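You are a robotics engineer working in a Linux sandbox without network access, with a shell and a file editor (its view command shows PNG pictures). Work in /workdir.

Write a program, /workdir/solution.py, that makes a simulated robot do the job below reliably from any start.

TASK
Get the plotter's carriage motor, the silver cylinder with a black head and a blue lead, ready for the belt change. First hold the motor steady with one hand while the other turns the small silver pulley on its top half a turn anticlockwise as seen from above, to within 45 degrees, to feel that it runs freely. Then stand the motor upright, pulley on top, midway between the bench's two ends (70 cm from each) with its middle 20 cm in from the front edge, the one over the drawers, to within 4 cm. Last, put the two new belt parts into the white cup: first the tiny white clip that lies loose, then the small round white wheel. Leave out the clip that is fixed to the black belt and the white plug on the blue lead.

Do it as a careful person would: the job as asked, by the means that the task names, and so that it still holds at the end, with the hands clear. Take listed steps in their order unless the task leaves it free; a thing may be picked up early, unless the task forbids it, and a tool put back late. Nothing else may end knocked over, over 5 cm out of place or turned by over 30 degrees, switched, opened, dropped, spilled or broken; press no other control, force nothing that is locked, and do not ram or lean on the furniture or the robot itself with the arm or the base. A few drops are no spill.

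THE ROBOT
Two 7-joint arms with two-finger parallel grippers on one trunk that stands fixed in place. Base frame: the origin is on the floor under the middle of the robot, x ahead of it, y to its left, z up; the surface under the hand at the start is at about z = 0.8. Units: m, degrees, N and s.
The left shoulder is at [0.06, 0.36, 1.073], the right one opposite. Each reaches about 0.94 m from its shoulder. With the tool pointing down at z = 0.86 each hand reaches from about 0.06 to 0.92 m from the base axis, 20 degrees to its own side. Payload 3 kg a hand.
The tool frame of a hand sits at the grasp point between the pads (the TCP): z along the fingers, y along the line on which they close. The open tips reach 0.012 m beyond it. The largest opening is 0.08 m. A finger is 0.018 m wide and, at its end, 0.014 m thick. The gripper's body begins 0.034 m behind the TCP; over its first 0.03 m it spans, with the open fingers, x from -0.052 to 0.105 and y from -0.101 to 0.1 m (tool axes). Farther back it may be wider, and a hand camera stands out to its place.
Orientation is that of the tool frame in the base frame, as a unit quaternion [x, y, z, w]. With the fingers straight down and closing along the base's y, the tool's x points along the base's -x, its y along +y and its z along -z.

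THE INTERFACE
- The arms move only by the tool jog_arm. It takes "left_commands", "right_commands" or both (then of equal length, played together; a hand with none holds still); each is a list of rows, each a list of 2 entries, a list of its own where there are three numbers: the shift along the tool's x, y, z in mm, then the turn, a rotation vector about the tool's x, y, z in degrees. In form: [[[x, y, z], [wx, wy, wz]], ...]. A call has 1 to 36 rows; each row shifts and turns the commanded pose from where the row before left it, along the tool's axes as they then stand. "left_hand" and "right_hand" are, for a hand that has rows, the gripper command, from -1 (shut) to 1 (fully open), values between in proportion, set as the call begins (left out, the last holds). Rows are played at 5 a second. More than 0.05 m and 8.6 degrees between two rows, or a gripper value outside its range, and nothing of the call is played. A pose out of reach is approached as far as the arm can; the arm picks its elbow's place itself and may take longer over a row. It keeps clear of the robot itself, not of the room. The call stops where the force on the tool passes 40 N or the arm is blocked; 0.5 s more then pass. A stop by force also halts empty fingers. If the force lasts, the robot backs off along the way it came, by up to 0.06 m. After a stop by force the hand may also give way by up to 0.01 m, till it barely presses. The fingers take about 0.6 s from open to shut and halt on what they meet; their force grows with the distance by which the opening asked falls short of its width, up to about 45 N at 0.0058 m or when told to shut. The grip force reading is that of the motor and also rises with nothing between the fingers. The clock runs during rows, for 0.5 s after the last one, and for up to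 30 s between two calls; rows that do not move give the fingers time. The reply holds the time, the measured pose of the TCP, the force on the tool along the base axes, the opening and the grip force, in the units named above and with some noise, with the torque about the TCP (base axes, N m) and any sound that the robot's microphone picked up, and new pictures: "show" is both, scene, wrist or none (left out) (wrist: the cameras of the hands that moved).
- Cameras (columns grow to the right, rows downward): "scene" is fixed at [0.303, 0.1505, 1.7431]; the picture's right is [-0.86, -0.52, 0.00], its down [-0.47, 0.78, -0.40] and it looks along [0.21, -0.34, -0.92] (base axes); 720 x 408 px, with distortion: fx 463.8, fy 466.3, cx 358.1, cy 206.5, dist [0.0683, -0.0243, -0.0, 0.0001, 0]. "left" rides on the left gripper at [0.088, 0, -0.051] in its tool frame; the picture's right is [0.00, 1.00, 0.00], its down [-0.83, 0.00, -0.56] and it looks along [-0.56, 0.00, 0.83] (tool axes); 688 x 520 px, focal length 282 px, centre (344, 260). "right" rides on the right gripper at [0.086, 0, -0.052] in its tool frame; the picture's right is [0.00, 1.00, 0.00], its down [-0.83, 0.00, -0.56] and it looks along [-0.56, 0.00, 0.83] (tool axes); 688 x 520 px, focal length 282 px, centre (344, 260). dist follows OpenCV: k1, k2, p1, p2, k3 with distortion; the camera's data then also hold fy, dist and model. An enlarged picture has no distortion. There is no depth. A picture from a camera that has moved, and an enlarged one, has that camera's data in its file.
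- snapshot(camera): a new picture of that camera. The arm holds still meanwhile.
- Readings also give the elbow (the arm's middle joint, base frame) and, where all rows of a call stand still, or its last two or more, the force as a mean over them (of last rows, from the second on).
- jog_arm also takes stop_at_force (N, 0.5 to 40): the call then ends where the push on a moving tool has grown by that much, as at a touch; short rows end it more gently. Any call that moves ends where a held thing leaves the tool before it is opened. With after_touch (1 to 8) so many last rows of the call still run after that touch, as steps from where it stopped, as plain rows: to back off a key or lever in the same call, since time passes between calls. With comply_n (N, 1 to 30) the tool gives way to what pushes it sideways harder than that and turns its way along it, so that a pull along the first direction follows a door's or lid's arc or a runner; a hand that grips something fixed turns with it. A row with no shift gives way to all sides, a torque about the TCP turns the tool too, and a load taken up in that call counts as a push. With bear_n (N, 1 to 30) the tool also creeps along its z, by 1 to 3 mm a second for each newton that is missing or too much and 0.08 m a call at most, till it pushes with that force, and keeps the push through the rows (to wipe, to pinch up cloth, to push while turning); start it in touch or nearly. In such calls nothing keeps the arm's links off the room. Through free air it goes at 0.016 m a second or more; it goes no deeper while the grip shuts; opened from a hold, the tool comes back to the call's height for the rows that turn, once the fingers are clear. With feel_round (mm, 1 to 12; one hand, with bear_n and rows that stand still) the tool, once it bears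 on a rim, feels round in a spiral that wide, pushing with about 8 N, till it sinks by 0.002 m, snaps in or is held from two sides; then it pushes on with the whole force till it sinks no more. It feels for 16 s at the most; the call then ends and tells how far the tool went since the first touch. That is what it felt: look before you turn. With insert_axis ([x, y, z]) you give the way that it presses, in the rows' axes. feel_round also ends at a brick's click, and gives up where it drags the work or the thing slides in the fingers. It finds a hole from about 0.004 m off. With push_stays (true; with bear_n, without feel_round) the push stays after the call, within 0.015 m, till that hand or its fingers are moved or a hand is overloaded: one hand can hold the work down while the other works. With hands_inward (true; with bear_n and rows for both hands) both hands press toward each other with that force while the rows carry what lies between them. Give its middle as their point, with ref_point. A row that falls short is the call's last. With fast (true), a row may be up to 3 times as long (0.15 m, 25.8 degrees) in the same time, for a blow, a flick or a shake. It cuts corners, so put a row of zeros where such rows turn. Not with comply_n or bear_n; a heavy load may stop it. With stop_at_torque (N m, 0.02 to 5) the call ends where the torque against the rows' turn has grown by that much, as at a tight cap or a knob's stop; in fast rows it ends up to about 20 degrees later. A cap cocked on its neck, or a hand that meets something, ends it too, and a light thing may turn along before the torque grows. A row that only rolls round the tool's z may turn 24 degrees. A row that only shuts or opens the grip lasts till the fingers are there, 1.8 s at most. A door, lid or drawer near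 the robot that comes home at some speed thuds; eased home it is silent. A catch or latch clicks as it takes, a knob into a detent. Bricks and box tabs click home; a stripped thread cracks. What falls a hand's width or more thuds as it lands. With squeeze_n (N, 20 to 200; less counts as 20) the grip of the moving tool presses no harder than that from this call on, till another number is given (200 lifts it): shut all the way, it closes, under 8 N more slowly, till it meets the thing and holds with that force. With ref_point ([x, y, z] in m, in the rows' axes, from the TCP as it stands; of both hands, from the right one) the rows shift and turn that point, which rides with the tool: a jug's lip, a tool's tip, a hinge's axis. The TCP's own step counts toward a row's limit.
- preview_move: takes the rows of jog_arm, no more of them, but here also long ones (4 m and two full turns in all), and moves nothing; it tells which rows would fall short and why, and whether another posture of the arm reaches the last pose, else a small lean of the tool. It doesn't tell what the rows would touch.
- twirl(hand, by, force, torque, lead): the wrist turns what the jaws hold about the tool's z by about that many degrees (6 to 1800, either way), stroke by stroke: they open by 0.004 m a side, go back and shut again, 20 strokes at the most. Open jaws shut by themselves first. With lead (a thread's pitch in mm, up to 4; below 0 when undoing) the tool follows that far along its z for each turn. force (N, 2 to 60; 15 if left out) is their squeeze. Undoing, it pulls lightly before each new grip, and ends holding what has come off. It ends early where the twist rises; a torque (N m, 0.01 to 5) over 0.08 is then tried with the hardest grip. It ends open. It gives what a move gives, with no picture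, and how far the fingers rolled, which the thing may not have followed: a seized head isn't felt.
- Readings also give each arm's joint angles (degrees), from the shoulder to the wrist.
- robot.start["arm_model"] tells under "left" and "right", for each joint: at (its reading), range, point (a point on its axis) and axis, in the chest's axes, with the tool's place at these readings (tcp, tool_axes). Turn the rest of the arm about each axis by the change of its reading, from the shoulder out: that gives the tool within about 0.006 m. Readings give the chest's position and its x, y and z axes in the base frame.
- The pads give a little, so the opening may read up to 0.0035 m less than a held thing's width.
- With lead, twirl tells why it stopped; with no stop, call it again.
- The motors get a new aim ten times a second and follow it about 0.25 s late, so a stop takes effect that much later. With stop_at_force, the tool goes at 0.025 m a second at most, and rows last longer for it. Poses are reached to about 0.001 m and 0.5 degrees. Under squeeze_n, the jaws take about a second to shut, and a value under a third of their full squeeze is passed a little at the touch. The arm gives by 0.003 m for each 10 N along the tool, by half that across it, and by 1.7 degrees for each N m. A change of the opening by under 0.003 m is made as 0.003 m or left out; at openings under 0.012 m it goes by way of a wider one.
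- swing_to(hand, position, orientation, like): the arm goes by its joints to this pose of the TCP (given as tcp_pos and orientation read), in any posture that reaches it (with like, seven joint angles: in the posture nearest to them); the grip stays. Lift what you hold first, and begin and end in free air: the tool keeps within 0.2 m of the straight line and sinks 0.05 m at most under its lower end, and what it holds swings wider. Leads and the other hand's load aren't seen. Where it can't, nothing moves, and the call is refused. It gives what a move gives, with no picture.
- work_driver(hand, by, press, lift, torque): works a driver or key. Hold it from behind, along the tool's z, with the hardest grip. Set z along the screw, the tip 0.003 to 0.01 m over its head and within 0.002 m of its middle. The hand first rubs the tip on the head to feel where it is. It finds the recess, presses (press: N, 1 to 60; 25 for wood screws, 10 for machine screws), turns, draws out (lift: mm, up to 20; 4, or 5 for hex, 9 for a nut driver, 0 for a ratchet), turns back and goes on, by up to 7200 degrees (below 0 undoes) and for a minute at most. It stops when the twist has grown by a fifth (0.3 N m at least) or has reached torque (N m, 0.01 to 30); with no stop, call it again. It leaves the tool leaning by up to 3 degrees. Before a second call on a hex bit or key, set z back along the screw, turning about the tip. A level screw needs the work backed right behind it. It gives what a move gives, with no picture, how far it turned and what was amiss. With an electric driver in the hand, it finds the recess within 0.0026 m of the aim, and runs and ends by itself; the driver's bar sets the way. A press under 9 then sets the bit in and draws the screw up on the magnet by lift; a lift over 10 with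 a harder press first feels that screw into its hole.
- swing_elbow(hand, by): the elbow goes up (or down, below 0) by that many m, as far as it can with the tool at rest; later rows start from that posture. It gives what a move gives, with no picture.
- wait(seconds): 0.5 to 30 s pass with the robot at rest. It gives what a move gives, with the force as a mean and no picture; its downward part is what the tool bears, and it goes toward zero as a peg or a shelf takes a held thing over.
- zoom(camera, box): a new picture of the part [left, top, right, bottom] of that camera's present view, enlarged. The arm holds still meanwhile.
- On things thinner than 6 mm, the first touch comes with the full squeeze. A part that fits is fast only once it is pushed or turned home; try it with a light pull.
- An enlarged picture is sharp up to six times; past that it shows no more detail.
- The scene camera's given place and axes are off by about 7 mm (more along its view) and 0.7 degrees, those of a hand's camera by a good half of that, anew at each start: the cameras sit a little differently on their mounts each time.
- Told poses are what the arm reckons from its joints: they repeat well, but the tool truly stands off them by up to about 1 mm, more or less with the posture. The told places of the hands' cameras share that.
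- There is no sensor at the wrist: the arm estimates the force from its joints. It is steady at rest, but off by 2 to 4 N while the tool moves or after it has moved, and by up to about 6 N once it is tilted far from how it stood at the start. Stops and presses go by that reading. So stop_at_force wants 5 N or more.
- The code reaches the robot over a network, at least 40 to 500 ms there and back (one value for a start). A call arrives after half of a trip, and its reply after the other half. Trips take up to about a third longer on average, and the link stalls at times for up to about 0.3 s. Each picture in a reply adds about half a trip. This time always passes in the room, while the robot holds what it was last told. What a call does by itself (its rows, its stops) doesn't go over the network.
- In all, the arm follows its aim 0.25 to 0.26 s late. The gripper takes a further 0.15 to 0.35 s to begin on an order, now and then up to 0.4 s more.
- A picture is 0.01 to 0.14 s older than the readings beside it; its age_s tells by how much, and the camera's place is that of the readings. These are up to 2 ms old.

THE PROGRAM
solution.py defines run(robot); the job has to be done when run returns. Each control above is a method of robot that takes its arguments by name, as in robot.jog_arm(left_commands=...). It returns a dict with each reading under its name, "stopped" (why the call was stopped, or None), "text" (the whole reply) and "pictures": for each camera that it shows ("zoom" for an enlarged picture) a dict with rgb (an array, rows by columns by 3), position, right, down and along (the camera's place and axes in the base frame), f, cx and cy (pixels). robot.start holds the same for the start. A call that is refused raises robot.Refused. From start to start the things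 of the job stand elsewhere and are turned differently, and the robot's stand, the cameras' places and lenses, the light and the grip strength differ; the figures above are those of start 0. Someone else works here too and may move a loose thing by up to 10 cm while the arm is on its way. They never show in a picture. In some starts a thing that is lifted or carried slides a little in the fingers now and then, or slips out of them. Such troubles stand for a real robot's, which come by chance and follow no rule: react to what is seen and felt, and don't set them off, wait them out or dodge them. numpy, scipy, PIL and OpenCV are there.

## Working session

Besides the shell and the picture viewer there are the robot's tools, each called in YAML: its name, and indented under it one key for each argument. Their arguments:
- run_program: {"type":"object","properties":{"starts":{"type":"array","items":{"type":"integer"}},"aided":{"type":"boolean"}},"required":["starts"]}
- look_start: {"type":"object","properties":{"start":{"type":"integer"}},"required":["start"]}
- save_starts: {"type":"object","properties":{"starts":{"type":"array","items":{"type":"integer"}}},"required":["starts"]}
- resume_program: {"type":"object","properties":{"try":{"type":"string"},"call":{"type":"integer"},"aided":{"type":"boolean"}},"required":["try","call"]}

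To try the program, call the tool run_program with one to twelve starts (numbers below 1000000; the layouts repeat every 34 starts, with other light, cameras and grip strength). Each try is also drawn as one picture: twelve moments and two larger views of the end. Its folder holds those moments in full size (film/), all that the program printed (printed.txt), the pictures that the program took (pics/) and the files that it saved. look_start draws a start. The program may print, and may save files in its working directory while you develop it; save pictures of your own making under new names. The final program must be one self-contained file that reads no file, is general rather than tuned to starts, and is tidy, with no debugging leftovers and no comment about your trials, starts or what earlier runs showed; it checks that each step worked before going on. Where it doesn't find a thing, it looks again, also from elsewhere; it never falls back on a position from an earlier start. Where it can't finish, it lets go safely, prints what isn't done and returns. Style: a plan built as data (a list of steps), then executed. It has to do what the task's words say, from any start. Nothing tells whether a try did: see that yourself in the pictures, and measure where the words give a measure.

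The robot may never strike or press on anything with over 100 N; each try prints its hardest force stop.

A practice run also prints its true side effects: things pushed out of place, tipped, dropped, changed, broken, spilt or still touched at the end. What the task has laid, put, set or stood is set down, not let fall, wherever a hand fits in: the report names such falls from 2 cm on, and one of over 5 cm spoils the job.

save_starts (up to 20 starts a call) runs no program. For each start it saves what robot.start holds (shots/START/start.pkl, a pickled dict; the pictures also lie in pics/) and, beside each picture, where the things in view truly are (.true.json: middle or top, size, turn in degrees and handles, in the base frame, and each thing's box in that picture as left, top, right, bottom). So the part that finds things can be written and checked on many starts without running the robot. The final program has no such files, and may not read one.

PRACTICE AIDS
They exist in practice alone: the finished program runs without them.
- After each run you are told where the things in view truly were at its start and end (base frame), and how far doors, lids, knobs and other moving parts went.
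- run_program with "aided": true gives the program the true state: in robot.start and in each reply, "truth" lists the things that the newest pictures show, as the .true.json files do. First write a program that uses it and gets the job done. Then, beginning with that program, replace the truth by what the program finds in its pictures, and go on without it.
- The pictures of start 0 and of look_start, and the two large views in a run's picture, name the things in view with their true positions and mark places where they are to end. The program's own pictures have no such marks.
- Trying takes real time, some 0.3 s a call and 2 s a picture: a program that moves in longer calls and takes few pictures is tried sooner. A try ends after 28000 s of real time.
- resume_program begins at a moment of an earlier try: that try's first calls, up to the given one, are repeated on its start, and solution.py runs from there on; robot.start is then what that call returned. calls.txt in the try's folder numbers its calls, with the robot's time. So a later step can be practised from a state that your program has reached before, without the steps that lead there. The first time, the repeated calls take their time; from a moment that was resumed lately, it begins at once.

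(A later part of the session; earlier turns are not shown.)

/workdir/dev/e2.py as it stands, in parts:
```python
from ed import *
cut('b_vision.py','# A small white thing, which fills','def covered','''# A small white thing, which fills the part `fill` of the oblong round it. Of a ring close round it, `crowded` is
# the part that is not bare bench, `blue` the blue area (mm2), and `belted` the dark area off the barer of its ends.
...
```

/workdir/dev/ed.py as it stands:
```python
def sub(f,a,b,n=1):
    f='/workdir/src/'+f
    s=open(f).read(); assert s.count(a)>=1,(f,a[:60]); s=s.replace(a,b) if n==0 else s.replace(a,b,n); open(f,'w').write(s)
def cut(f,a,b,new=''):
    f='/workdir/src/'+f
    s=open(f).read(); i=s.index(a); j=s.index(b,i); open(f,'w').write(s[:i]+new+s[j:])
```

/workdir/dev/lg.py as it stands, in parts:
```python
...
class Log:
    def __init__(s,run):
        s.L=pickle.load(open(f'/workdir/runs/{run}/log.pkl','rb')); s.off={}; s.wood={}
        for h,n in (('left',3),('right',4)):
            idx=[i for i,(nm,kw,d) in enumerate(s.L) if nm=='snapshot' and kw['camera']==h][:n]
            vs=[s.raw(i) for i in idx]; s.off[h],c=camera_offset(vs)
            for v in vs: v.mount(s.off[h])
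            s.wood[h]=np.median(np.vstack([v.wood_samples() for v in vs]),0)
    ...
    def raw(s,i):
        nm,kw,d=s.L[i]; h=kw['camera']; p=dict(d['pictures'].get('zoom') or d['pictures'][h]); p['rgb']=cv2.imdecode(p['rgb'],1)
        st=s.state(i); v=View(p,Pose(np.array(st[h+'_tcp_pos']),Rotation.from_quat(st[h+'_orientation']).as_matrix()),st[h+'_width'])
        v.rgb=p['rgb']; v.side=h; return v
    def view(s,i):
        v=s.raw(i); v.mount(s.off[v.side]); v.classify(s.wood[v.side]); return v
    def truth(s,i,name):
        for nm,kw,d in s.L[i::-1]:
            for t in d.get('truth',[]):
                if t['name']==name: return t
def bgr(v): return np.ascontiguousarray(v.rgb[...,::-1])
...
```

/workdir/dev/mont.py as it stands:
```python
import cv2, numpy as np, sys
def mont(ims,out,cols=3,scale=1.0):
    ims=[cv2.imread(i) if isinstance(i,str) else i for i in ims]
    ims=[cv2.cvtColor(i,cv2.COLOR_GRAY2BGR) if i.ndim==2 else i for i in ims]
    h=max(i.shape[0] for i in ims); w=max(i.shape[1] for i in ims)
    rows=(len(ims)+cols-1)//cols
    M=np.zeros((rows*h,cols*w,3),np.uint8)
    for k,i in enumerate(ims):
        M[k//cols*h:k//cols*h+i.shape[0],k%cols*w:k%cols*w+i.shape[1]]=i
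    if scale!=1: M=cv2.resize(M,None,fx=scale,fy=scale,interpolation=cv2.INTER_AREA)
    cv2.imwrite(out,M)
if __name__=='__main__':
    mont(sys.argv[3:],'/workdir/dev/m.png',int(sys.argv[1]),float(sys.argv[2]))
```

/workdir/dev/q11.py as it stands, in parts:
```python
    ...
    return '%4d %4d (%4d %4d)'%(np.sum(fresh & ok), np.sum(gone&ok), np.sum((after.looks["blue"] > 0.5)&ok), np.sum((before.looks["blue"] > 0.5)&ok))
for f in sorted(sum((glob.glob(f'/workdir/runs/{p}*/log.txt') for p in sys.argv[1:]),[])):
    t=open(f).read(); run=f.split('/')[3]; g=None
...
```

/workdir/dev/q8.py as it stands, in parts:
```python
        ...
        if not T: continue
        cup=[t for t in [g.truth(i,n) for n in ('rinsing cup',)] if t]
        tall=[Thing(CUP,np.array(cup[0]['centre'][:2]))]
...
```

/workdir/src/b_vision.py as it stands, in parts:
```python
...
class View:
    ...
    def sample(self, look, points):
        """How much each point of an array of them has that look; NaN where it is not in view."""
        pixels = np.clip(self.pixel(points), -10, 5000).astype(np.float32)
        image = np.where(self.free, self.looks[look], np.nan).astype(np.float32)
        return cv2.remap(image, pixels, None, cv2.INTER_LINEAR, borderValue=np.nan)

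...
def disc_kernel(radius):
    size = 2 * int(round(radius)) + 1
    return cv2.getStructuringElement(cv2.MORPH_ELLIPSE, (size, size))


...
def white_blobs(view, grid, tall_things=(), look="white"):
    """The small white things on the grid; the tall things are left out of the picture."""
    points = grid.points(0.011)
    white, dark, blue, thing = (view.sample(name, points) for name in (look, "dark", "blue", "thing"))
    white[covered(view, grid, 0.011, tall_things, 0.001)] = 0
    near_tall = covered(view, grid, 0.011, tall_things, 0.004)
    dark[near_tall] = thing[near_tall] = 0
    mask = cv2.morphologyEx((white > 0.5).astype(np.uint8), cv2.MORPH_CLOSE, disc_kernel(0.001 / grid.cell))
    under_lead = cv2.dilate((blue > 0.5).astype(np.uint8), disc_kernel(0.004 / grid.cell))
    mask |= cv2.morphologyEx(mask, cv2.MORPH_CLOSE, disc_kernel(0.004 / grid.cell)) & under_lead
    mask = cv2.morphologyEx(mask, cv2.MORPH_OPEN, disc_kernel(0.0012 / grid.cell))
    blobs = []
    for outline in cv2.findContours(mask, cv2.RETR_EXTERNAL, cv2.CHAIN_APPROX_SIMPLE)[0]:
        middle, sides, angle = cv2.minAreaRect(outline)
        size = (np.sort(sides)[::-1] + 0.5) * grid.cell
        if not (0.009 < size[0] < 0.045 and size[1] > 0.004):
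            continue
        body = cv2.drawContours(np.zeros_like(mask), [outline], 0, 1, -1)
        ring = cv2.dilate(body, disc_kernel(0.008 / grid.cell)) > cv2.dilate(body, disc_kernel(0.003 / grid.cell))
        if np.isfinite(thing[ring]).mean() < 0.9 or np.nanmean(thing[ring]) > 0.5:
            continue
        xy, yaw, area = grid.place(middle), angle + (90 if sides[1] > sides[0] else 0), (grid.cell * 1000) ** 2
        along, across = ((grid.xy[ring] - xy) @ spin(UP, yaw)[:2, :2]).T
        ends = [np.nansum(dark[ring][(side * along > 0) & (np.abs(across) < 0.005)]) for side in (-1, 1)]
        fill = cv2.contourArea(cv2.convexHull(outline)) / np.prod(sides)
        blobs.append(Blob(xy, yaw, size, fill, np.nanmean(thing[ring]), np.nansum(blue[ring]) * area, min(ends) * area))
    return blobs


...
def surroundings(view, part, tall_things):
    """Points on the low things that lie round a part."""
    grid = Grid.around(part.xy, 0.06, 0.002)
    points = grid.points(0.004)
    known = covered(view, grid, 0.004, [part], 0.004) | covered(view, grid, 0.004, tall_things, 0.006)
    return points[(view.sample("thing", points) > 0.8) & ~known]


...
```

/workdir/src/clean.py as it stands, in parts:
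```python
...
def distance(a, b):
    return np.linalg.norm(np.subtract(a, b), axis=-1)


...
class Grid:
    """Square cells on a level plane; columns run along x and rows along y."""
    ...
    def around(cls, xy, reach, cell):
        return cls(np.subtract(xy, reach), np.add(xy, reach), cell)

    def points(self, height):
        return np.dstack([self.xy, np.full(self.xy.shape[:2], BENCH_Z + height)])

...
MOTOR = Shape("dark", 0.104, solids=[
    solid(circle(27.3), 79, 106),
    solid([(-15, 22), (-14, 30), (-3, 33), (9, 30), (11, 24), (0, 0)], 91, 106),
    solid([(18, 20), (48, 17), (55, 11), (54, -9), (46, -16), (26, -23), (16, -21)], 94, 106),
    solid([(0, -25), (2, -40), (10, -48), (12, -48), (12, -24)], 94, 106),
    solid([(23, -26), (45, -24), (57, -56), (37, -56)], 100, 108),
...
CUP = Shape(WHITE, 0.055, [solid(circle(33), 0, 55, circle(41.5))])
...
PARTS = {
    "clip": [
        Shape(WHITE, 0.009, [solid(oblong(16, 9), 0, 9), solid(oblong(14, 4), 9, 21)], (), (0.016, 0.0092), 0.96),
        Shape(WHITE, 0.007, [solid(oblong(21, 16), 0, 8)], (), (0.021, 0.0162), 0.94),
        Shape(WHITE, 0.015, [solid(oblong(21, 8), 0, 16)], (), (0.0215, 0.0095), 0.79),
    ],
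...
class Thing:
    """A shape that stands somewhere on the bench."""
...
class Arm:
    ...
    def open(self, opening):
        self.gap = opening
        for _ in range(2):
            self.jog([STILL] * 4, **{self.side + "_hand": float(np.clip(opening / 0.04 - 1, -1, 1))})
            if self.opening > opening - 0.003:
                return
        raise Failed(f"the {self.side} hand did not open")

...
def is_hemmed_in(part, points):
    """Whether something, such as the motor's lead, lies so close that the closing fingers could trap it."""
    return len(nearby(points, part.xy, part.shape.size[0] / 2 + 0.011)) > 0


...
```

View /workdir/dev/m.png

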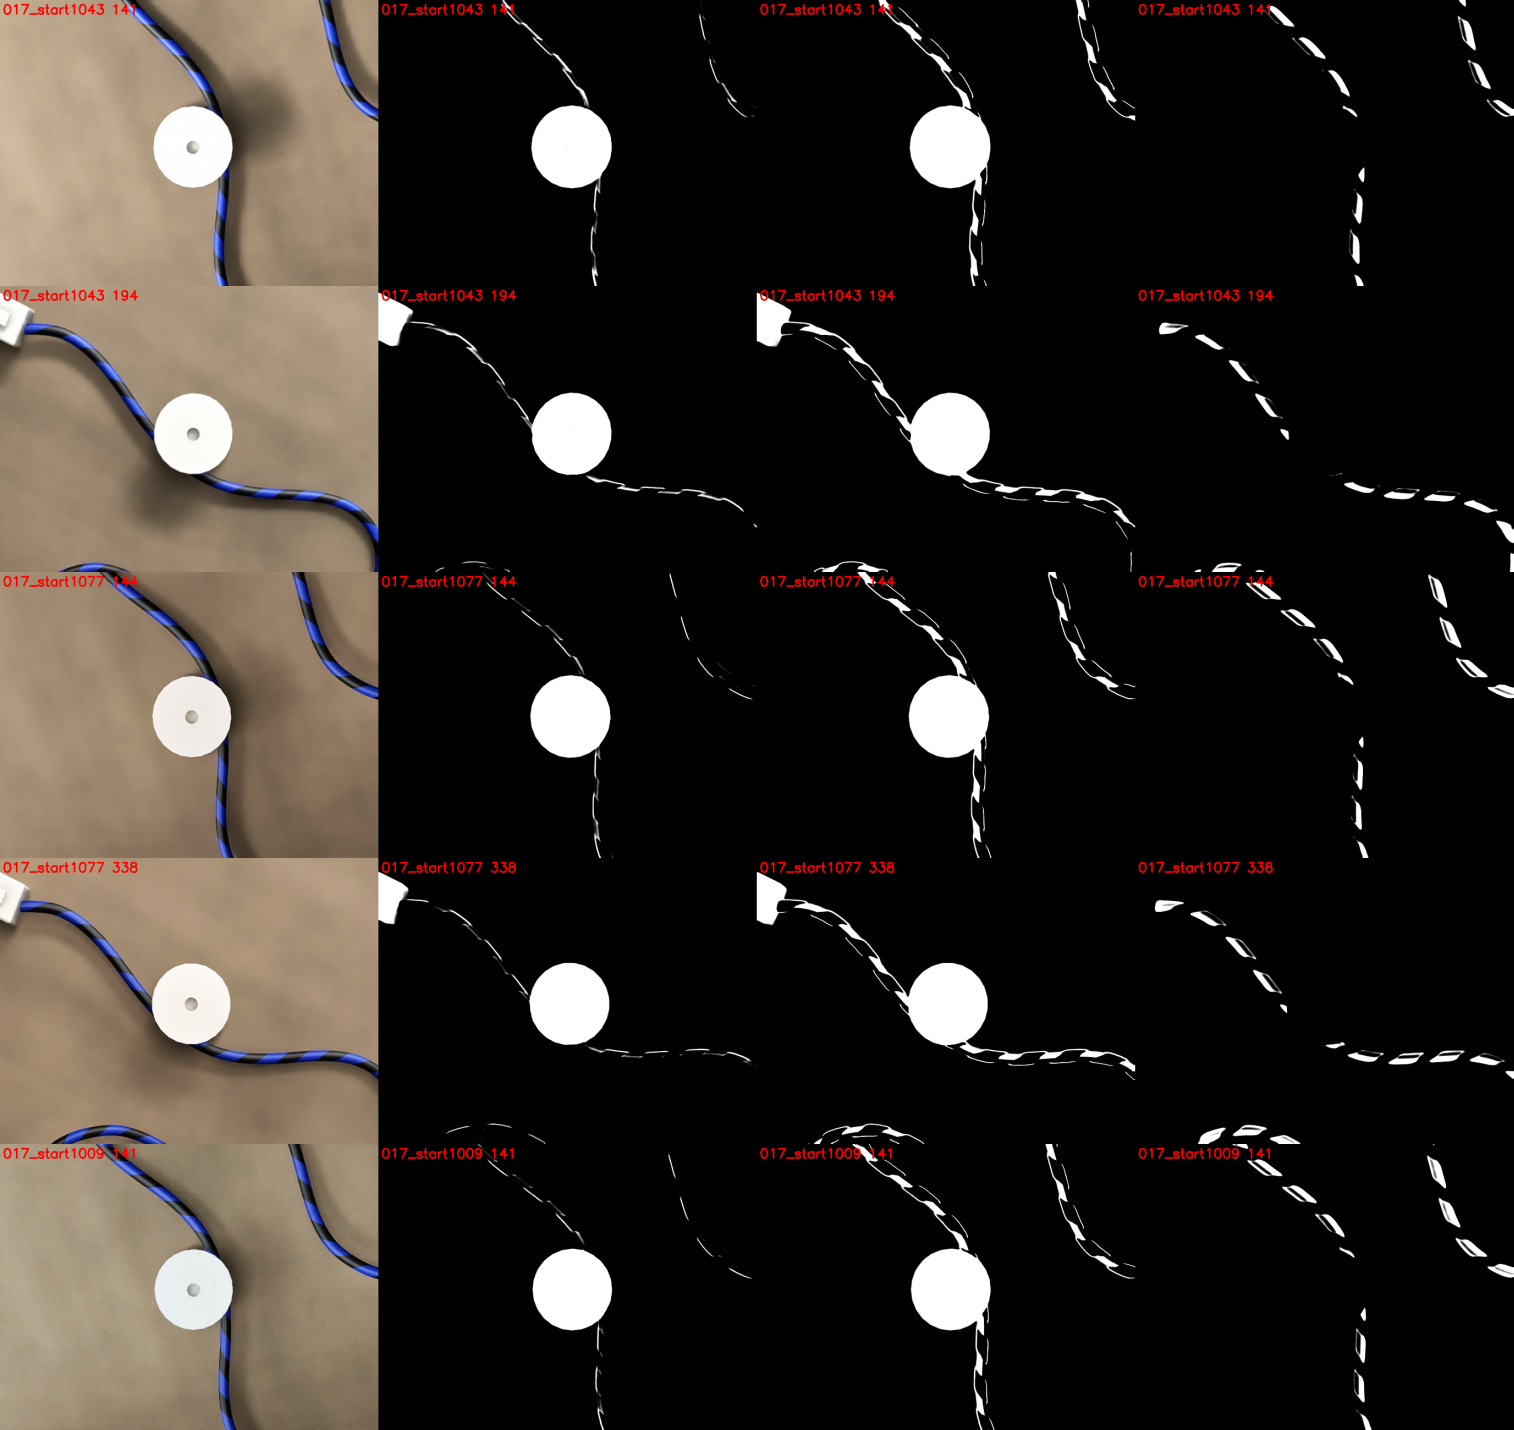

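```bash
cd /workdir/dev; PYTHONPATH=. python3 - <<'E'
from ed import *
sub('b_vision.py','''    under_lead = cv2.dilate((blue > 0.5).astype(np.uint8), disc_kernel(0.004 / grid.cell))
    mask |= cv2.morphologyEx(mask, cv2.MORPH_CLOSE, disc_kernel(0.004 / grid.cell)) & under_lead
    mask = cv2.morphologyEx(mask, cv2.MORPH_OPEN, disc_kernel(0.0012 / grid.cell))
''','''    mask = cv2.morphologyEx(mask, cv2.MORPH_OPEN, disc_kernel(0.0012 / grid.cell))
    under_lead = cv2.dilate((blue > 0.5).astype(np.uint8), disc_kernel(0.004 / grid.cell))
    mask |= cv2.morphologyEx(mask, cv2.MORPH_CLOSE, disc_kernel(0.004 / grid.cell)) & under_lead
''')
E
time python3 q8.py 016 017; grep -n "wheel\|idler\|lead" ../runs/017_start1009/log.txt | cut -c1-220 | head -60
```

```text
spare idler pulley 6_start1049 43 s [28.3 23.8] f0.76 d0.0 b24 c0.06 off1 0 {'clip': None, 'wheel': None} e5.1
spare idler pulley 6_start1083 40 s [28.6 23.6] f0.76 d0.0 b21 c0.06 off4 0 {'clip': None, 'wheel': None} e5.5
spare idler pulley 6_start1117 40 s [28.2 23.7] f0.75 d0.0 b25 c0.06 off4 0 {'clip': None, 'wheel': None} e5.2
spare idler pulley 7_start1009 141 s [28.6 23.6] f0.75 d0.0 b16 c0.06 off5 0 {'clip': None, 'wheel': None} e5.6
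spare idler pulley 7_start1009 284 s [27.3 23.5] f0.81 d0.0 b22 c0.06 off1 0 {'clip': None, 'wheel': None} e4.0
spare idler pulley 7_start1043 141 s [27.5 23.8] f0.77 d0.0 b16 c0.06 off5 0 {'clip': None, 'wheel': None} e4.3
spare idler pulley 7_start1077 144 w [23.4 23.1] f0.80 d0.4 b16 c0.08 off1 0 {'clip': None, 'wheel': np.float64(0.87)} e0.5
spare idler pulley 7_start1077 144 s [28.1 23.7] f0.75 d0.0 b15 c0.06 off2 0 {'clip': None, 'wheel': None} e5.1
spare idler pulley 7_start1077 402 s [24.4 23.1] f0.83 d0.0 b15 c0.07 off1 0 {'clip': None, 'wheel': np.float64(0.79)} e1.4
spare idler pulley 7_start1081 156 s [27.6 26.2] f0.80 d0.0 b18 c0.06 off2 0 {'clip': None, 'wheel': None} e5.0
88
36:[74 121s]    TRUTH spare idler pulley [0.549, 0.121, 0.807] -6.0 0 moved 4
37:[74 121s]    TRUTH motor lead plug [0.482, 0.119, 0.806] 95.0 90 moved 10
80:[141 218s] as_part ([0.5465 0.1166],24.7751,[0.0259 0.0244],0.7678,0.0666,15.1491,0.0000,1) wheel -> T(0.5465,0.1166,25,s0.65) 
81:[141 218s] locate_part _ wheel -> (T(0.5465,0.1166,25,s0.65),<204>) 
86:[149 241s]    TRUTH spare idler pulley [0.538, 0.129, 0.866] -4.0 0 moved 61
87:[149 241s]    TRUTH motor lead plug [0.49, 0.123, 0.815] 82.0 32 moved 13
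89:[150 241s] lead_came_up _ _ -> True 
90:[151 248s]    TRUTH spare idler pulley [0.549, 0.121, 0.807] -4.0 0 moved 61
91:[151 248s]    TRUTH motor lead plug [0.479, 0.119, 0.806] 91.0 90 moved 15
93:[152 250s]    TRUTH motor lead plug [0.472, 0.115, 0.806] 89.0 90 moved 8
96:[153 252s] shed_lead _ right -> None 
97:[153 252s] pick RAISED Failed("the motor's lead came up with the wheel")
108:[168 266s] as_part ([0.5509 0.119 ],155.7723,[0.0234 0.0233],0.8232,0.0825,12.1120,0.0000,1) wheel -> T(0.5509,0.1190,156,s0.86) 
109:[168 266s] locate_part _ wheel -> (T(0.5509,0.1190,156,s0.86),<227>) 
113:[175 283s]    TRUTH motor lead plug [0.478, 0.115, 0.806] 94.0 90 moved 7
115:[176 284s]    TRUTH spare idler pulley [0.55, 0.121, 0.867] -6.0 0 moved 60
116:[176 284s]    TRUTH motor lead plug [0.505, 0.112, 0.811] 90.0 28 moved 28
118:[177 284s] lead_came_up _ _ -> True 
119:[178 291s]    TRUTH spare idler pulley [0.55, 0.121, 0.807] -6.0 0 moved 60
120:[178 291s]    TRUTH motor lead plug [0.48, 0.113, 0.806] 96.0 90 moved 26
123:[179 293s]    TRUTH motor lead plug [0.476, 0.113, 0.806] 96.0 90 moved 4
128:[182 300s] shed_lead _ right -> None 
129:[182 300s] pick RAISED Failed("the motor's lead came up with the wheel")
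138:[194 312s] as_part ([0.5507 0.1205],1.3020,[0.0232 0.0232],0.8438,0.1096,30.4312,0.0000,1) wheel -> T(0.5507,0.1205,1,s0.78) 
139:[194 312s] locate_part _ wheel -> (T(0.5507,0.1205,1,s0.78),<236>) 
143:[201 330s]    TRUTH motor lead plug [0.472, 0.115, 0.806] 99.0 90 moved 4
145:[202 331s]    TRUTH spare idler pulley [0.549, 0.122, 0.866] -9.0 1 moved 59
146:[202 331s]    TRUTH motor lead plug [0.495, 0.116, 0.811] 92.0 32 moved 24
148:[203 331s] lead_came_up _ _ -> True 
149:[204 338s]    TRUTH spare idler pulley [0.549, 0.123, 0.807] -9.0 1 moved 59
150:[204 338s]    TRUTH motor lead plug [0.472, 0.122, 0.806] 91.0 90 moved 24
157:[208 346s] shed_lead _ right -> None 
158:[208 346s] pick RAISED Failed("the motor's lead came up with the wheel")
167:[220 359s] as_part ([0.5478 0.1196],165.6186,[0.0245 0.0235],0.8231,0.0753,17.0023,0.0000,1) wheel -> T(0.5478,0.1196,166,s0.78) 
168:[220 359s] locate_part _ wheel -> (T(0.5478,0.1196,166,s0.78),<224>) 
172:[227 380s]    TRUTH spare idler pulley [0.547, 0.123, 0.807] -5.0 0 moved 2
173:[227 380s]    TRUTH motor lead plug [0.479, 0.122, 0.806] 93.0 90 moved 7
175:[228 382s]    TRUTH spare idler pulley [0.546, 0.121, 0.868] -5.0 0 moved 61
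176:[228 382s]    TRUTH motor lead plug [0.503, 0.116, 0.813] 75.0 28 moved 26
178:[229 382s] lead_came_up _ _ -> True 
179:[230 388s]    TRUTH spare idler pulley [0.546, 0.121, 0.807] -5.0 0 moved 61
180:[230 388s]    TRUTH motor lead plug [0.477, 0.119, 0.806] 94.0 90 moved 27
182:[231 390s]    TRUTH motor lead plug [0.468, 0.119, 0.806] 92.0 90 moved 9
184:[232 392s]    TRUTH spare idler pulley [0.54, 0.14, 0.807] -23.0 0 moved 20
185:[232 392s]    TRUTH motor lead plug [0.463, 0.127, 0.806] 108.0 90 moved 9
187:[233 394s]    TRUTH spare idler pulley [0.57, 0.15, 0.807] -32.0 0 moved 32
188:[233 394s]    TRUTH motor lead plug [0.469, 0.128, 0.806] 96.0 90 moved 6
191:[234 397s] shed_lead _ right -> None 
192:[234 397s] pick RAISED Failed("the motor's lead came up with the wheel")
203:[251 419s] as_part ([0.5694 0.1503],45.0000,[0.0235 0.0233],0.8206,0.0725,18.3483,0.0000,1) wheel -> T(0.5694,0.1503,45,s0.87) 
204:[251 419s] locate_part _ wheel -> (T(0.5694,0.1503,45,s0.87),<164>) 
209:[261 443s]    TRUTH spare idler pulley [0.571, 0.151, 0.868] -34.0 0 moved 61
210:[261 443s]    TRUTH motor lead plug [0.484, 0.135, 0.811] 97.0 44 moved 17
212:[262 443s] lead_came_up _ _ -> True 
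213:[263 450s]    TRUTH spare idler pulley [0.57, 0.151, 0.807] -34.0 0 moved 61
214:[263 450s]    TRUTH motor lead plug [0.472, 0.138, 0.806] 85.0 89 moved 13
218:[266 456s]    TRUTH spare idler pulley [0.553, 0.175, 0.807] -60.0 0 moved 29
219:[266 456s]    TRUTH motor lead plug [0.443, 0.15, 0.806] 99.0 90 moved 30
222:[267 458s] shed_lead _ right -> None 
223:[267 458s] pick RAISED Failed("the motor's lead came up with the wheel")
real	0m53.225s
user	0m43.041s
sys	0m10.550s
```

```bash
cd /workdir/dev; python3 - <<'E'
from lg import *
g=Log('017_start1009')
for n in ('spare idler pulley','motor lead','motor lead plug'):
    print(g.truth(150,n))
E
```

```text
{'name': 'spare idler pulley', 'centre': [0.538, 0.129, 0.866], 'size': [0.024, 0.024, 0.014], 'yaw': -4.0, 'tilt': 0, 'foot_top_z': [0.859, 0.873]}
{'name': 'motor lead', 'centre': [0.558, 0.113, 0.826], 'corners': [[0.604, 0.115, 0.804], [0.594, 0.147, 0.822], [0.495, 0.124, 0.822], [0.531, 0.053, 0.812]], 'top_z': 0.864}
{'name': 'motor lead plug', 'centre': [0.49, 0.123, 0.815], 'size': [0.012, 0.012, 0.018], 'yaw': 82.0, 'tilt': 32, 'foot_top_z': [0.803, 0.826]}
```

```bash
cd /workdir/dev; sed -n 78,135p ../runs/017_start1009/log.txt | cut -c1-200; python3 - <<'E'
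from lg import *
g=Log('017_start1009')
ims=[]
for i in range(140,265):
    if g.L[i][0]=='snapshot':
        v=g.raw(i)
        if v.tool.p[2]<0.89:
            im=bgr(v)[130:520,150:540].copy(); cv2.putText(im,str(i),(5,25),0,0.8,(0,0,255),2); ims.append(im)
mont(ims[:8],'/workdir/dev/m.png',4,1.1)
E
```

```text
[140 218s] find _ T(0.5314,0.0278,358,s0.81) 0.0080 -> T(0.5294,0.0278,358,s0.81) MOTOR
[140 218s] find _ T(0.5620,-0.2650,0,s0.88) 0.0080 -> T(0.5560,-0.2770,0,s0.00) CUP
[141 218s] as_part ([0.5465 0.1166],24.7751,[0.0259 0.0244],0.7678,0.0666,15.1491,0.0000,1) wheel -> T(0.5465,0.1166,25,s0.65) 
[141 218s] locate_part _ wheel -> (T(0.5465,0.1166,25,s0.65),<204>) 
[143 224s] open right 0.0415 -> None at P(0.488,0.146,0.992,f-200,p-20) w 0.0413 F [-4.3, 0.8, 1.8]
[146 233s] find _ T(0.5465,0.1166,25,s0.65) 0.0200 -> T(0.5500,0.1196,25,s0.85) PART
[147 237s] creep right P(0.547,0.120,0.820,f-50,p12) -> False at P(0.548,0.120,0.820,f-50,p12) w 0.0413 F [-1.2, 0.9, 5.3]
[148 239s] shut right 25 -> 0.0145 at P(0.548,0.120,0.820,f-50,p12) w 0.0145 F [-1.3, 1.0, 5.9]
[149 241s]    TRUTH spare idler pulley [0.538, 0.129, 0.866] -4.0 0 moved 61
[149 241s]    TRUTH motor lead plug [0.49, 0.123, 0.815] 82.0 32 moved 13
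[149 241s] carry _ right (P(0.537,0.128,0.879,f-50,p12)) -> None top 0.879 w 0.0145 at P(0.538,0.129,0.879,f-50,p12)
[150 241s] lead_came_up _ _ -> True 
[151 248s]    TRUTH spare idler pulley [0.549, 0.121, 0.807] -4.0 0 moved 61
[151 248s]    TRUTH motor lead plug [0.479, 0.119, 0.806] 91.0 90 moved 15
[151 248s] creep right P(0.548,0.120,0.819,f-50,p12) -> False at P(0.549,0.121,0.820,f-50,p12) w 0.0145 F [-3.1, -1.0, 7.3]
[152 250s]    TRUTH motor lead plug [0.472, 0.115, 0.806] 89.0 90 moved 8
[152 250s] open right 0.0325 -> None at P(0.549,0.121,0.820,f-50,p12) w 0.0325 F [-1.9, -0.2, 2.8]
[153 252s] set_down _ right [0.5477 0.1203 0.8201] () -> None 
[153 252s] shed_lead _ right -> None 
[153 252s] pick RAISED Failed("the motor's lead came up with the wheel")
[155 255s] open right 0.0325 -> None at P(0.539,0.132,0.999,f-50,p12) w 0.0325 F [-0.9, 1.2, -0.1]
[157 258s] open left 0.0800 -> None at P(0.349,0.549,1.150,f0,p0) w 0.0800 F [-1.0, 0.6, 0.7]
[157 258s] let_go _ -> None 
[160 262s] find _ T(0.5620,-0.2650,0,s0.88) 0.1300 (0) -> T(0.5650,-0.2650,0,s0.94) CUP
[160 262s] locate _ cup _ T(0.5620,-0.2650,0,s0.88) -> (T(0.5650,-0.2650,0,s0.94),right,_) 
[161 262s] locate_cup _ -> None area 173 at [0.006 0.008]
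[164 265s] find _ T(0.5314,0.0278,358,s0.81) 0.0080 -> T(0.5304,0.0308,358,s0.65) MOTOR
[164 265s] find _ T(0.5650,-0.2650,0,s0.94) 0.0080 -> T(0.5610,-0.2600,0,s0.00) CUP
[167 266s] find _ T(0.5314,0.0278,358,s0.81) 0.0080 -> T(0.5324,0.0288,358,s0.69) MOTOR
[167 266s] find _ T(0.5650,-0.2650,0,s0.94) 0.0080 -> T(0.5590,-0.2620,0,s0.00) CUP
[168 266s] as_part ([0.5509 0.119 ],155.7723,[0.0234 0.0233],0.8232,0.0825,12.1120,0.0000,1) wheel -> T(0.5509,0.1190,156,s0.86) 
[168 266s] locate_part _ wheel -> (T(0.5509,0.1190,156,s0.86),<227>) 
[170 273s] open right 0.0415 -> None at P(0.572,0.059,0.992,f-70,p-20) w 0.0415 F [-1.8, 1.9, 3.3]
[173 277s] find _ T(0.5509,0.1190,156,s0.86) 0.0200 -> T(0.5504,0.1190,156,s0.89) PART
[174 280s] creep right P(0.551,0.119,0.819,f-84,p0) -> False at P(0.551,0.119,0.819,f-84,p0) w 0.0415 F [-1.8, 1.6, 3.5]
[175 283s]    TRUTH motor lead plug [0.478, 0.115, 0.806] 94.0 90 moved 7
[175 283s] shut right 25 -> 0.0150 at P(0.551,0.119,0.819,f-84,p0) w 0.0150 F [-1.9, 1.6, 3.9]
[176 284s]    TRUTH spare idler pulley [0.55, 0.121, 0.867] -6.0 0 moved 60
[176 284s]    TRUTH motor lead plug [0.505, 0.112, 0.811] 90.0 28 moved 28
[176 284s] carry _ right (P(0.550,0.119,0.879,f-84,p0)) -> None top 0.879 w 0.0150 at P(0.550,0.119,0.879,f-84,p0)
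[177 284s] lead_came_up _ _ -> True 
[178 291s]    TRUTH spare idler pulley [0.55, 0.121, 0.807] -6.0 0 moved 60
[178 291s]    TRUTH motor lead plug [0.48, 0.113, 0.806] 96.0 90 moved 26
[178 291s] STOP stopped in row 31 (right hand): the force on the tool changed by as much as was asked; the commanded pose now 
[178 291s] creep right P(0.551,0.119,0.818,f-84,p0) -> True at P(0.550,0.119,0.820,f-84,p0) w 0.0150 F [-2.9, 1.3, 1.3]
[179 293s]    TRUTH motor lead plug [0.476, 0.113, 0.806] 96.0 90 moved 4
[179 293s] open right 0.0330 -> None at P(0.550,0.119,0.820,f-84,p0) w 0.0330 F [-2.6, 1.3, 1.3]
[180 295s] creep right P(0.548,0.144,0.819,f-84,p0) -> False at P(0.549,0.145,0.820,f-84,p0) w 0.0330 F [-1.4, -0.1, 1.6]
[181 297s] creep right P(0.588,0.148,0.819,f-84,p0) -> False at P(0.588,0.148,0.819,f-84,p0) w 0.0330 F [-2.8, 1.6, 2.1]
[182 300s] set_down _ right [0.5508 0.1192 0.8191] (P(0.548,0.144,0.819,f-84,p0),P(0.588,0.148,0.819,f-84,p0)) -> None 
[182 300s] shed_lead _ right -> None 
[182 300s] pick RAISED Failed("the motor's lead came up with the wheel")
[184 303s] open right 0.0330 -> None at P(0.588,0.148,1.000,f-84,p-0) w 0.0330 F [-2.7, 0.1, 2.3]
[186 306s] open left 0.0800 -> None at P(0.349,0.549,1.149,f0,p0) w 0.0800 F [-0.1, 0.8, 0.1]
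[186 306s] let_go _ -> None 
[189 309s] find _ T(0.5650,-0.2650,0,s0.94) 0.1300 (0) -> T(0.5650,-0.2670,0,s0.93) CUP
[189 309s] locate _ cup _ T(0.5650,-0.2650,0,s0.94) -> (T(0.5650,-0.2670,0,s0.93),right,_) 
[190 309s] locate_cup _ -> None area 163 at [0.006 0.01 ]
```

View /workdir/dev/m.png

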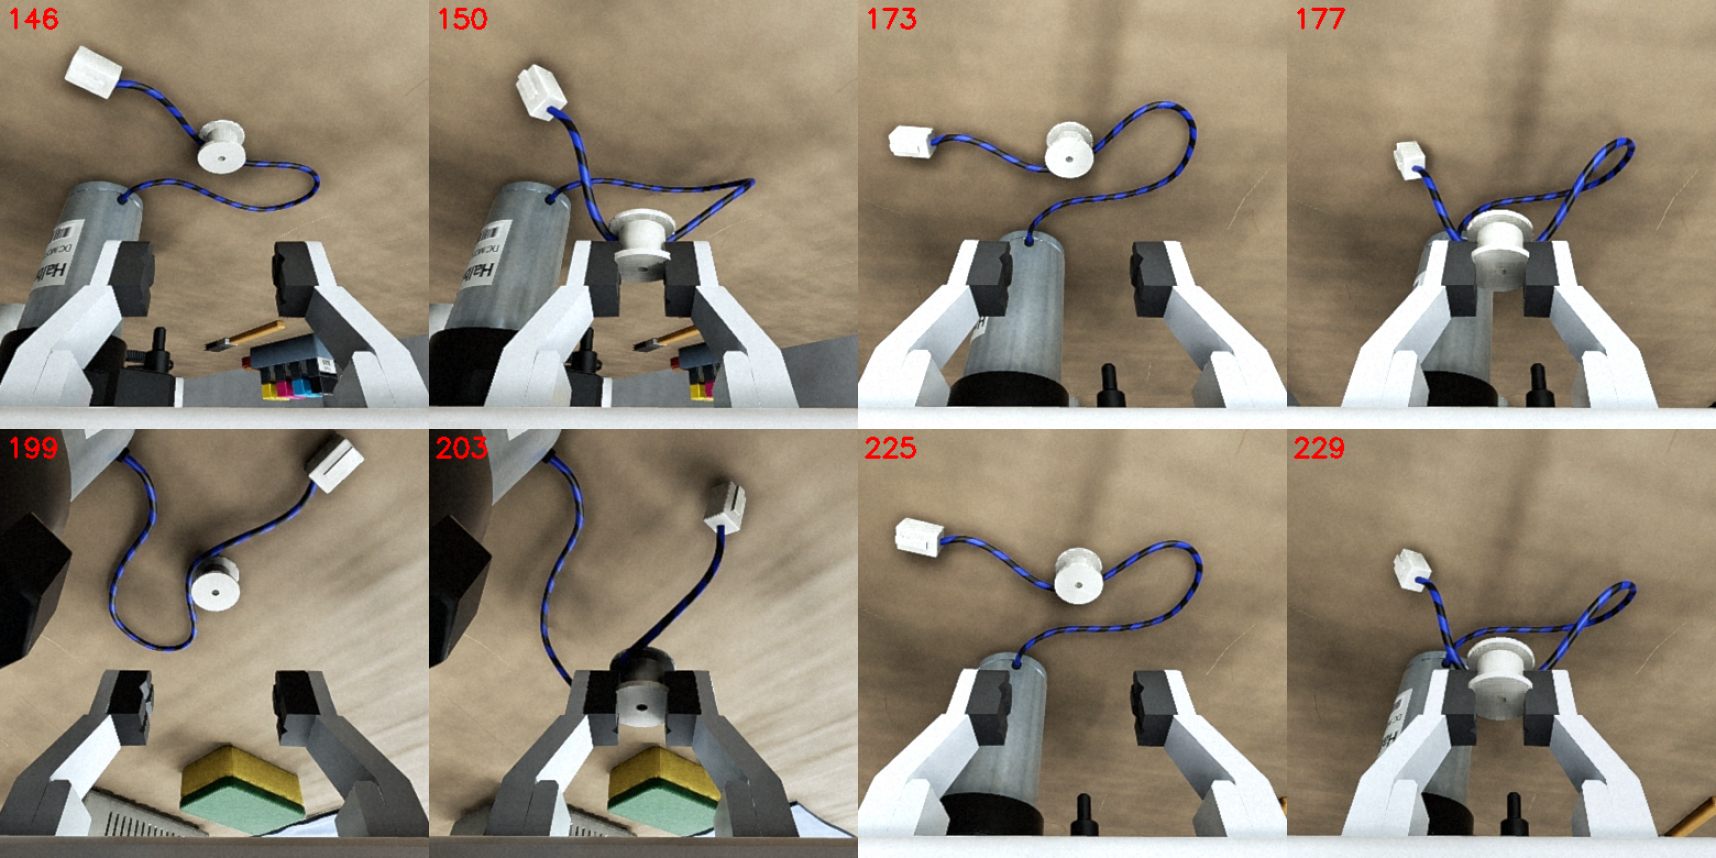

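```bash
cd /workdir/dev; cat x6.py; cat > q12.py <<'E'
# lead height near the wheel by triangulation
from lg import *
run=sys.argv[1]; idx=list(map(int,sys.argv[2].split(',')))
g=Log(run); V=[g.view(i) for i in idx]
w=np.array(g.truth(idx[0],'spare idler pulley')['centre'][:2])
grid=Grid.around(w,0.06,0.0005)
H=np.arange(-0.002,0.022,0.0005)
S=np.array([np.nan_to_num(np.min([np.maximum(v.sample('blue',grid.points(h)),v.sample('dark',grid.points(h))) for v in V],0)) for h in H])
for a in range(0,120*2,24):
  row=[]
  for b in range(0,120*2,24):
    s=S[:,a:a+24,b:b+24].sum((1,2))
    row.append('%4.1f'%(1000*H[s.argmax()]) if s.max()>50 else '   .')
  print(' '.join(row))
E
python3 q12.py 017_start1009 141,146; echo;  python3 q12.py 017_start1009 168,173; echo;  python3 q12.py 017_start1009 194,199
```

```text
# experiment: the wheel straight from the start
_hem = is_hemmed_in; _go = grasp_options
def _once(arm, part, points, tried):
    global is_hemmed_in
    if MODE == 'low' and len(tried) == 0: is_hemmed_in = lambda *a: False
    try: return _go(arm, part, points, tried)
    finally: is_hemmed_in = _hem
grasp_options = _once
PLAN = [Step('stock', Job.take_stock), Step('motor', Job.locate_motor), Step('wheel', Job.put_in_cup, ('wheel',)), Step('clear', Job.clear_hands)]
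ATTEMPTS = 5
   .    .    .  9.0  5.5    .    .    .    .    .
   .    .    .    .  5.0  0.5 -1.0    .    .    .
   .    .    .    .    .    .    .    .    .    .
   .    .    .    . -2.0 -2.0    .    .    .    .
   . -1.0 -2.0 -2.0  1.5 -2.0  2.5  1.0    .    .
   .    .    .    .  2.0 -2.0    .    .  0.5    .
   .    .    .    .    .    .    .    .    .    .
   .    .    .    .    .    .    .    .    .    .
   .    .    .    .    .    .    .    .    .    .
   .    .    .    .    .    .    .    .    .    .

   .    .    .    .  4.5    .    .    .    .    .
   .    .    .    .  4.0  2.0  0.5  0.0    .    .
   .    .    .    .    .    .    .    .  0.0 -0.5
   .    .    .  5.5  8.5    .    .    .    . -0.5
 4.5  5.0  7.5  8.5 -2.0 -2.0  1.0    .    .    .
   .    .    .    . -1.0  0.5  0.5 -1.0    .    .
   .    .    .    .    .    .    .  0.5  0.0  1.5
   .    .    .    .    .    .    .    .  1.5    .
   .    .    .    .    .    .    .    .    .    .
   .    .    .    .    .    .    .    .    .    .

   .    .    .    . -2.0    .    .    .    .    .
   .    .    .    . 21.5  9.0  4.0    .    .    .
   .    .    .    .    .    .    .    .    .    .
   .    .    .  7.5  7.5 10.0    .    .    .    .
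 6.5  5.0  5.0    . -2.0  1.0 -2.0    .    .    .
   .    .    .    . -2.0 -2.0    . 21.5    .    .
   .    .    .    .    .    .    . 13.5  4.5  1.0
   .    .    .    .    .    .    .    .    .    .
   .    .    .    .    .    .    .    .    .    .
   .    .    .    .    .    .    .    .    .    .
```

```bash
cd /workdir/dev; cat > q13.py <<'E'
# which parts are hemmed in, and by what
from lg import *
import glob,re
for run in sorted(sum((glob.glob(f'/workdir/runs/{p}*') for p in sys.argv[1:]),[])):
    name=os.path.basename(run); txt=open(run+'/log.txt').read()
    M=re.findall(r'\[(\d+) \d+s\] locate_part _ (\w+) -> \(T\(([-\d.]+),([-\d.]+),(-?\d+)',txt)
    g=Log(name); out=[]; done=set()
    for i,n,x,y,yaw in M:
        i=int(i)
        if n in done: continue
        done.add(n)
        v=g.view(i-1); part=Thing(PARTS[n][0],np.array([float(x),float(y)]),float(yaw))
        tall=[]
        for nm,sh in (('rinsing cup',CUP),):
            t=g.truth(i,nm)
            if t: tall.append(Thing(sh,np.array(t['centre'][:2])))
        m=re.findall(r'-> T\(([-\d.]+),([-\d.]+),(-?\d+),s0.[6-9]\d\) MOTOR',txt[:txt.index(f'[{i} ')])[-1]
        tall.append(Thing(MOTOR,np.array([float(m[0]),float(m[1])]),float(m[2])))
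        P=surroundings(v,part,tall); d=distance(P[:,:2],part.xy).min(initial=1)
        gr=Grid.around(part.xy,0.06,0.001); b=gr.xy[v.sample('blue',gr.points(0.005))>0.5]; db=distance(b,part.xy).min(initial=1)
        if d<0.035 or db<0.035: out.append(f'{n} near {d*1000:.0f} blue {db*1000:.0f} hem {is_hemmed_in(part,P)}')
    if out: print(name,int(name.split('start')[1])%34,*out)
E
python3 q13.py 012 013 014 017
```

```text
Traceback (most recent call last):
  File "/workdir/dev/q13.py", line 17, in <module>
    m=re.findall(r'-> T\(([-\d.]+),([-\d.]+),(-?\d+),s0.[6-9]\d\) MOTOR',txt[:txt.index(f'[{i} ')])[-1]
      ~~~~~~~~~~~~~~~~~~~~~~~~~~~~~~~~~~~~~~~~~~~~~~~~~~~~~~~~~~~~~~~~~~~~~~~~~~~~~~~~~~~~~~~~~~~~~^^^^
IndexError: list index out of range
```

```bash
cd /workdir/dev; python3 - <<'E'
s=open('q13.py').read()
s=s.replace('''r'-> T\\(([-\\d.]+),([-\\d.]+),(-?\\d+),s0.[6-9]\\d\\) MOTOR\'''','''r'locate _ motor .*-> \\(T\\(([-\\d.]+),([-\\d.]+),(-?\\d+)\'''')
open('q13.py','w').write(s)
E
python3 q13.py 012 013 014 017
```

```text
012_start11 11 wheel near 34 blue 35 hem False
012_start13 13 wheel near 32 blue 33 hem False
012_start21 21 clip near 20 blue 1000 hem False
012_start22 22 wheel near 35 blue 36 hem False
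012_start27 27 clip near 25 blue 1000 hem False wheel near 17 blue 13 hem True
013_start57 23 wheel near 18 blue 16 hem True
014_start1007 21 clip near 20 blue 1000 hem False
014_start1008 22 wheel near 35 blue 35 hem False
014_start1009 23 wheel near 17 blue 16 hem True
014_start1010 24 wheel near 28 blue 29 hem False
017_start1009 23 wheel near 18 blue 15 hem True
017_start1059 5 wheel near 28 blue 29 hem False
017_start1063 9 wheel near 22 blue 22 hem True
017_start1077 23 wheel near 18 blue 14 hem True
017_start1078 24 wheel near 30 blue 30 hem False
017_start1081 27 clip near 27 blue 1000 hem False wheel near 17 blue 13 hem True
017_start1151 29 wheel near 20 blue 21 hem True
```

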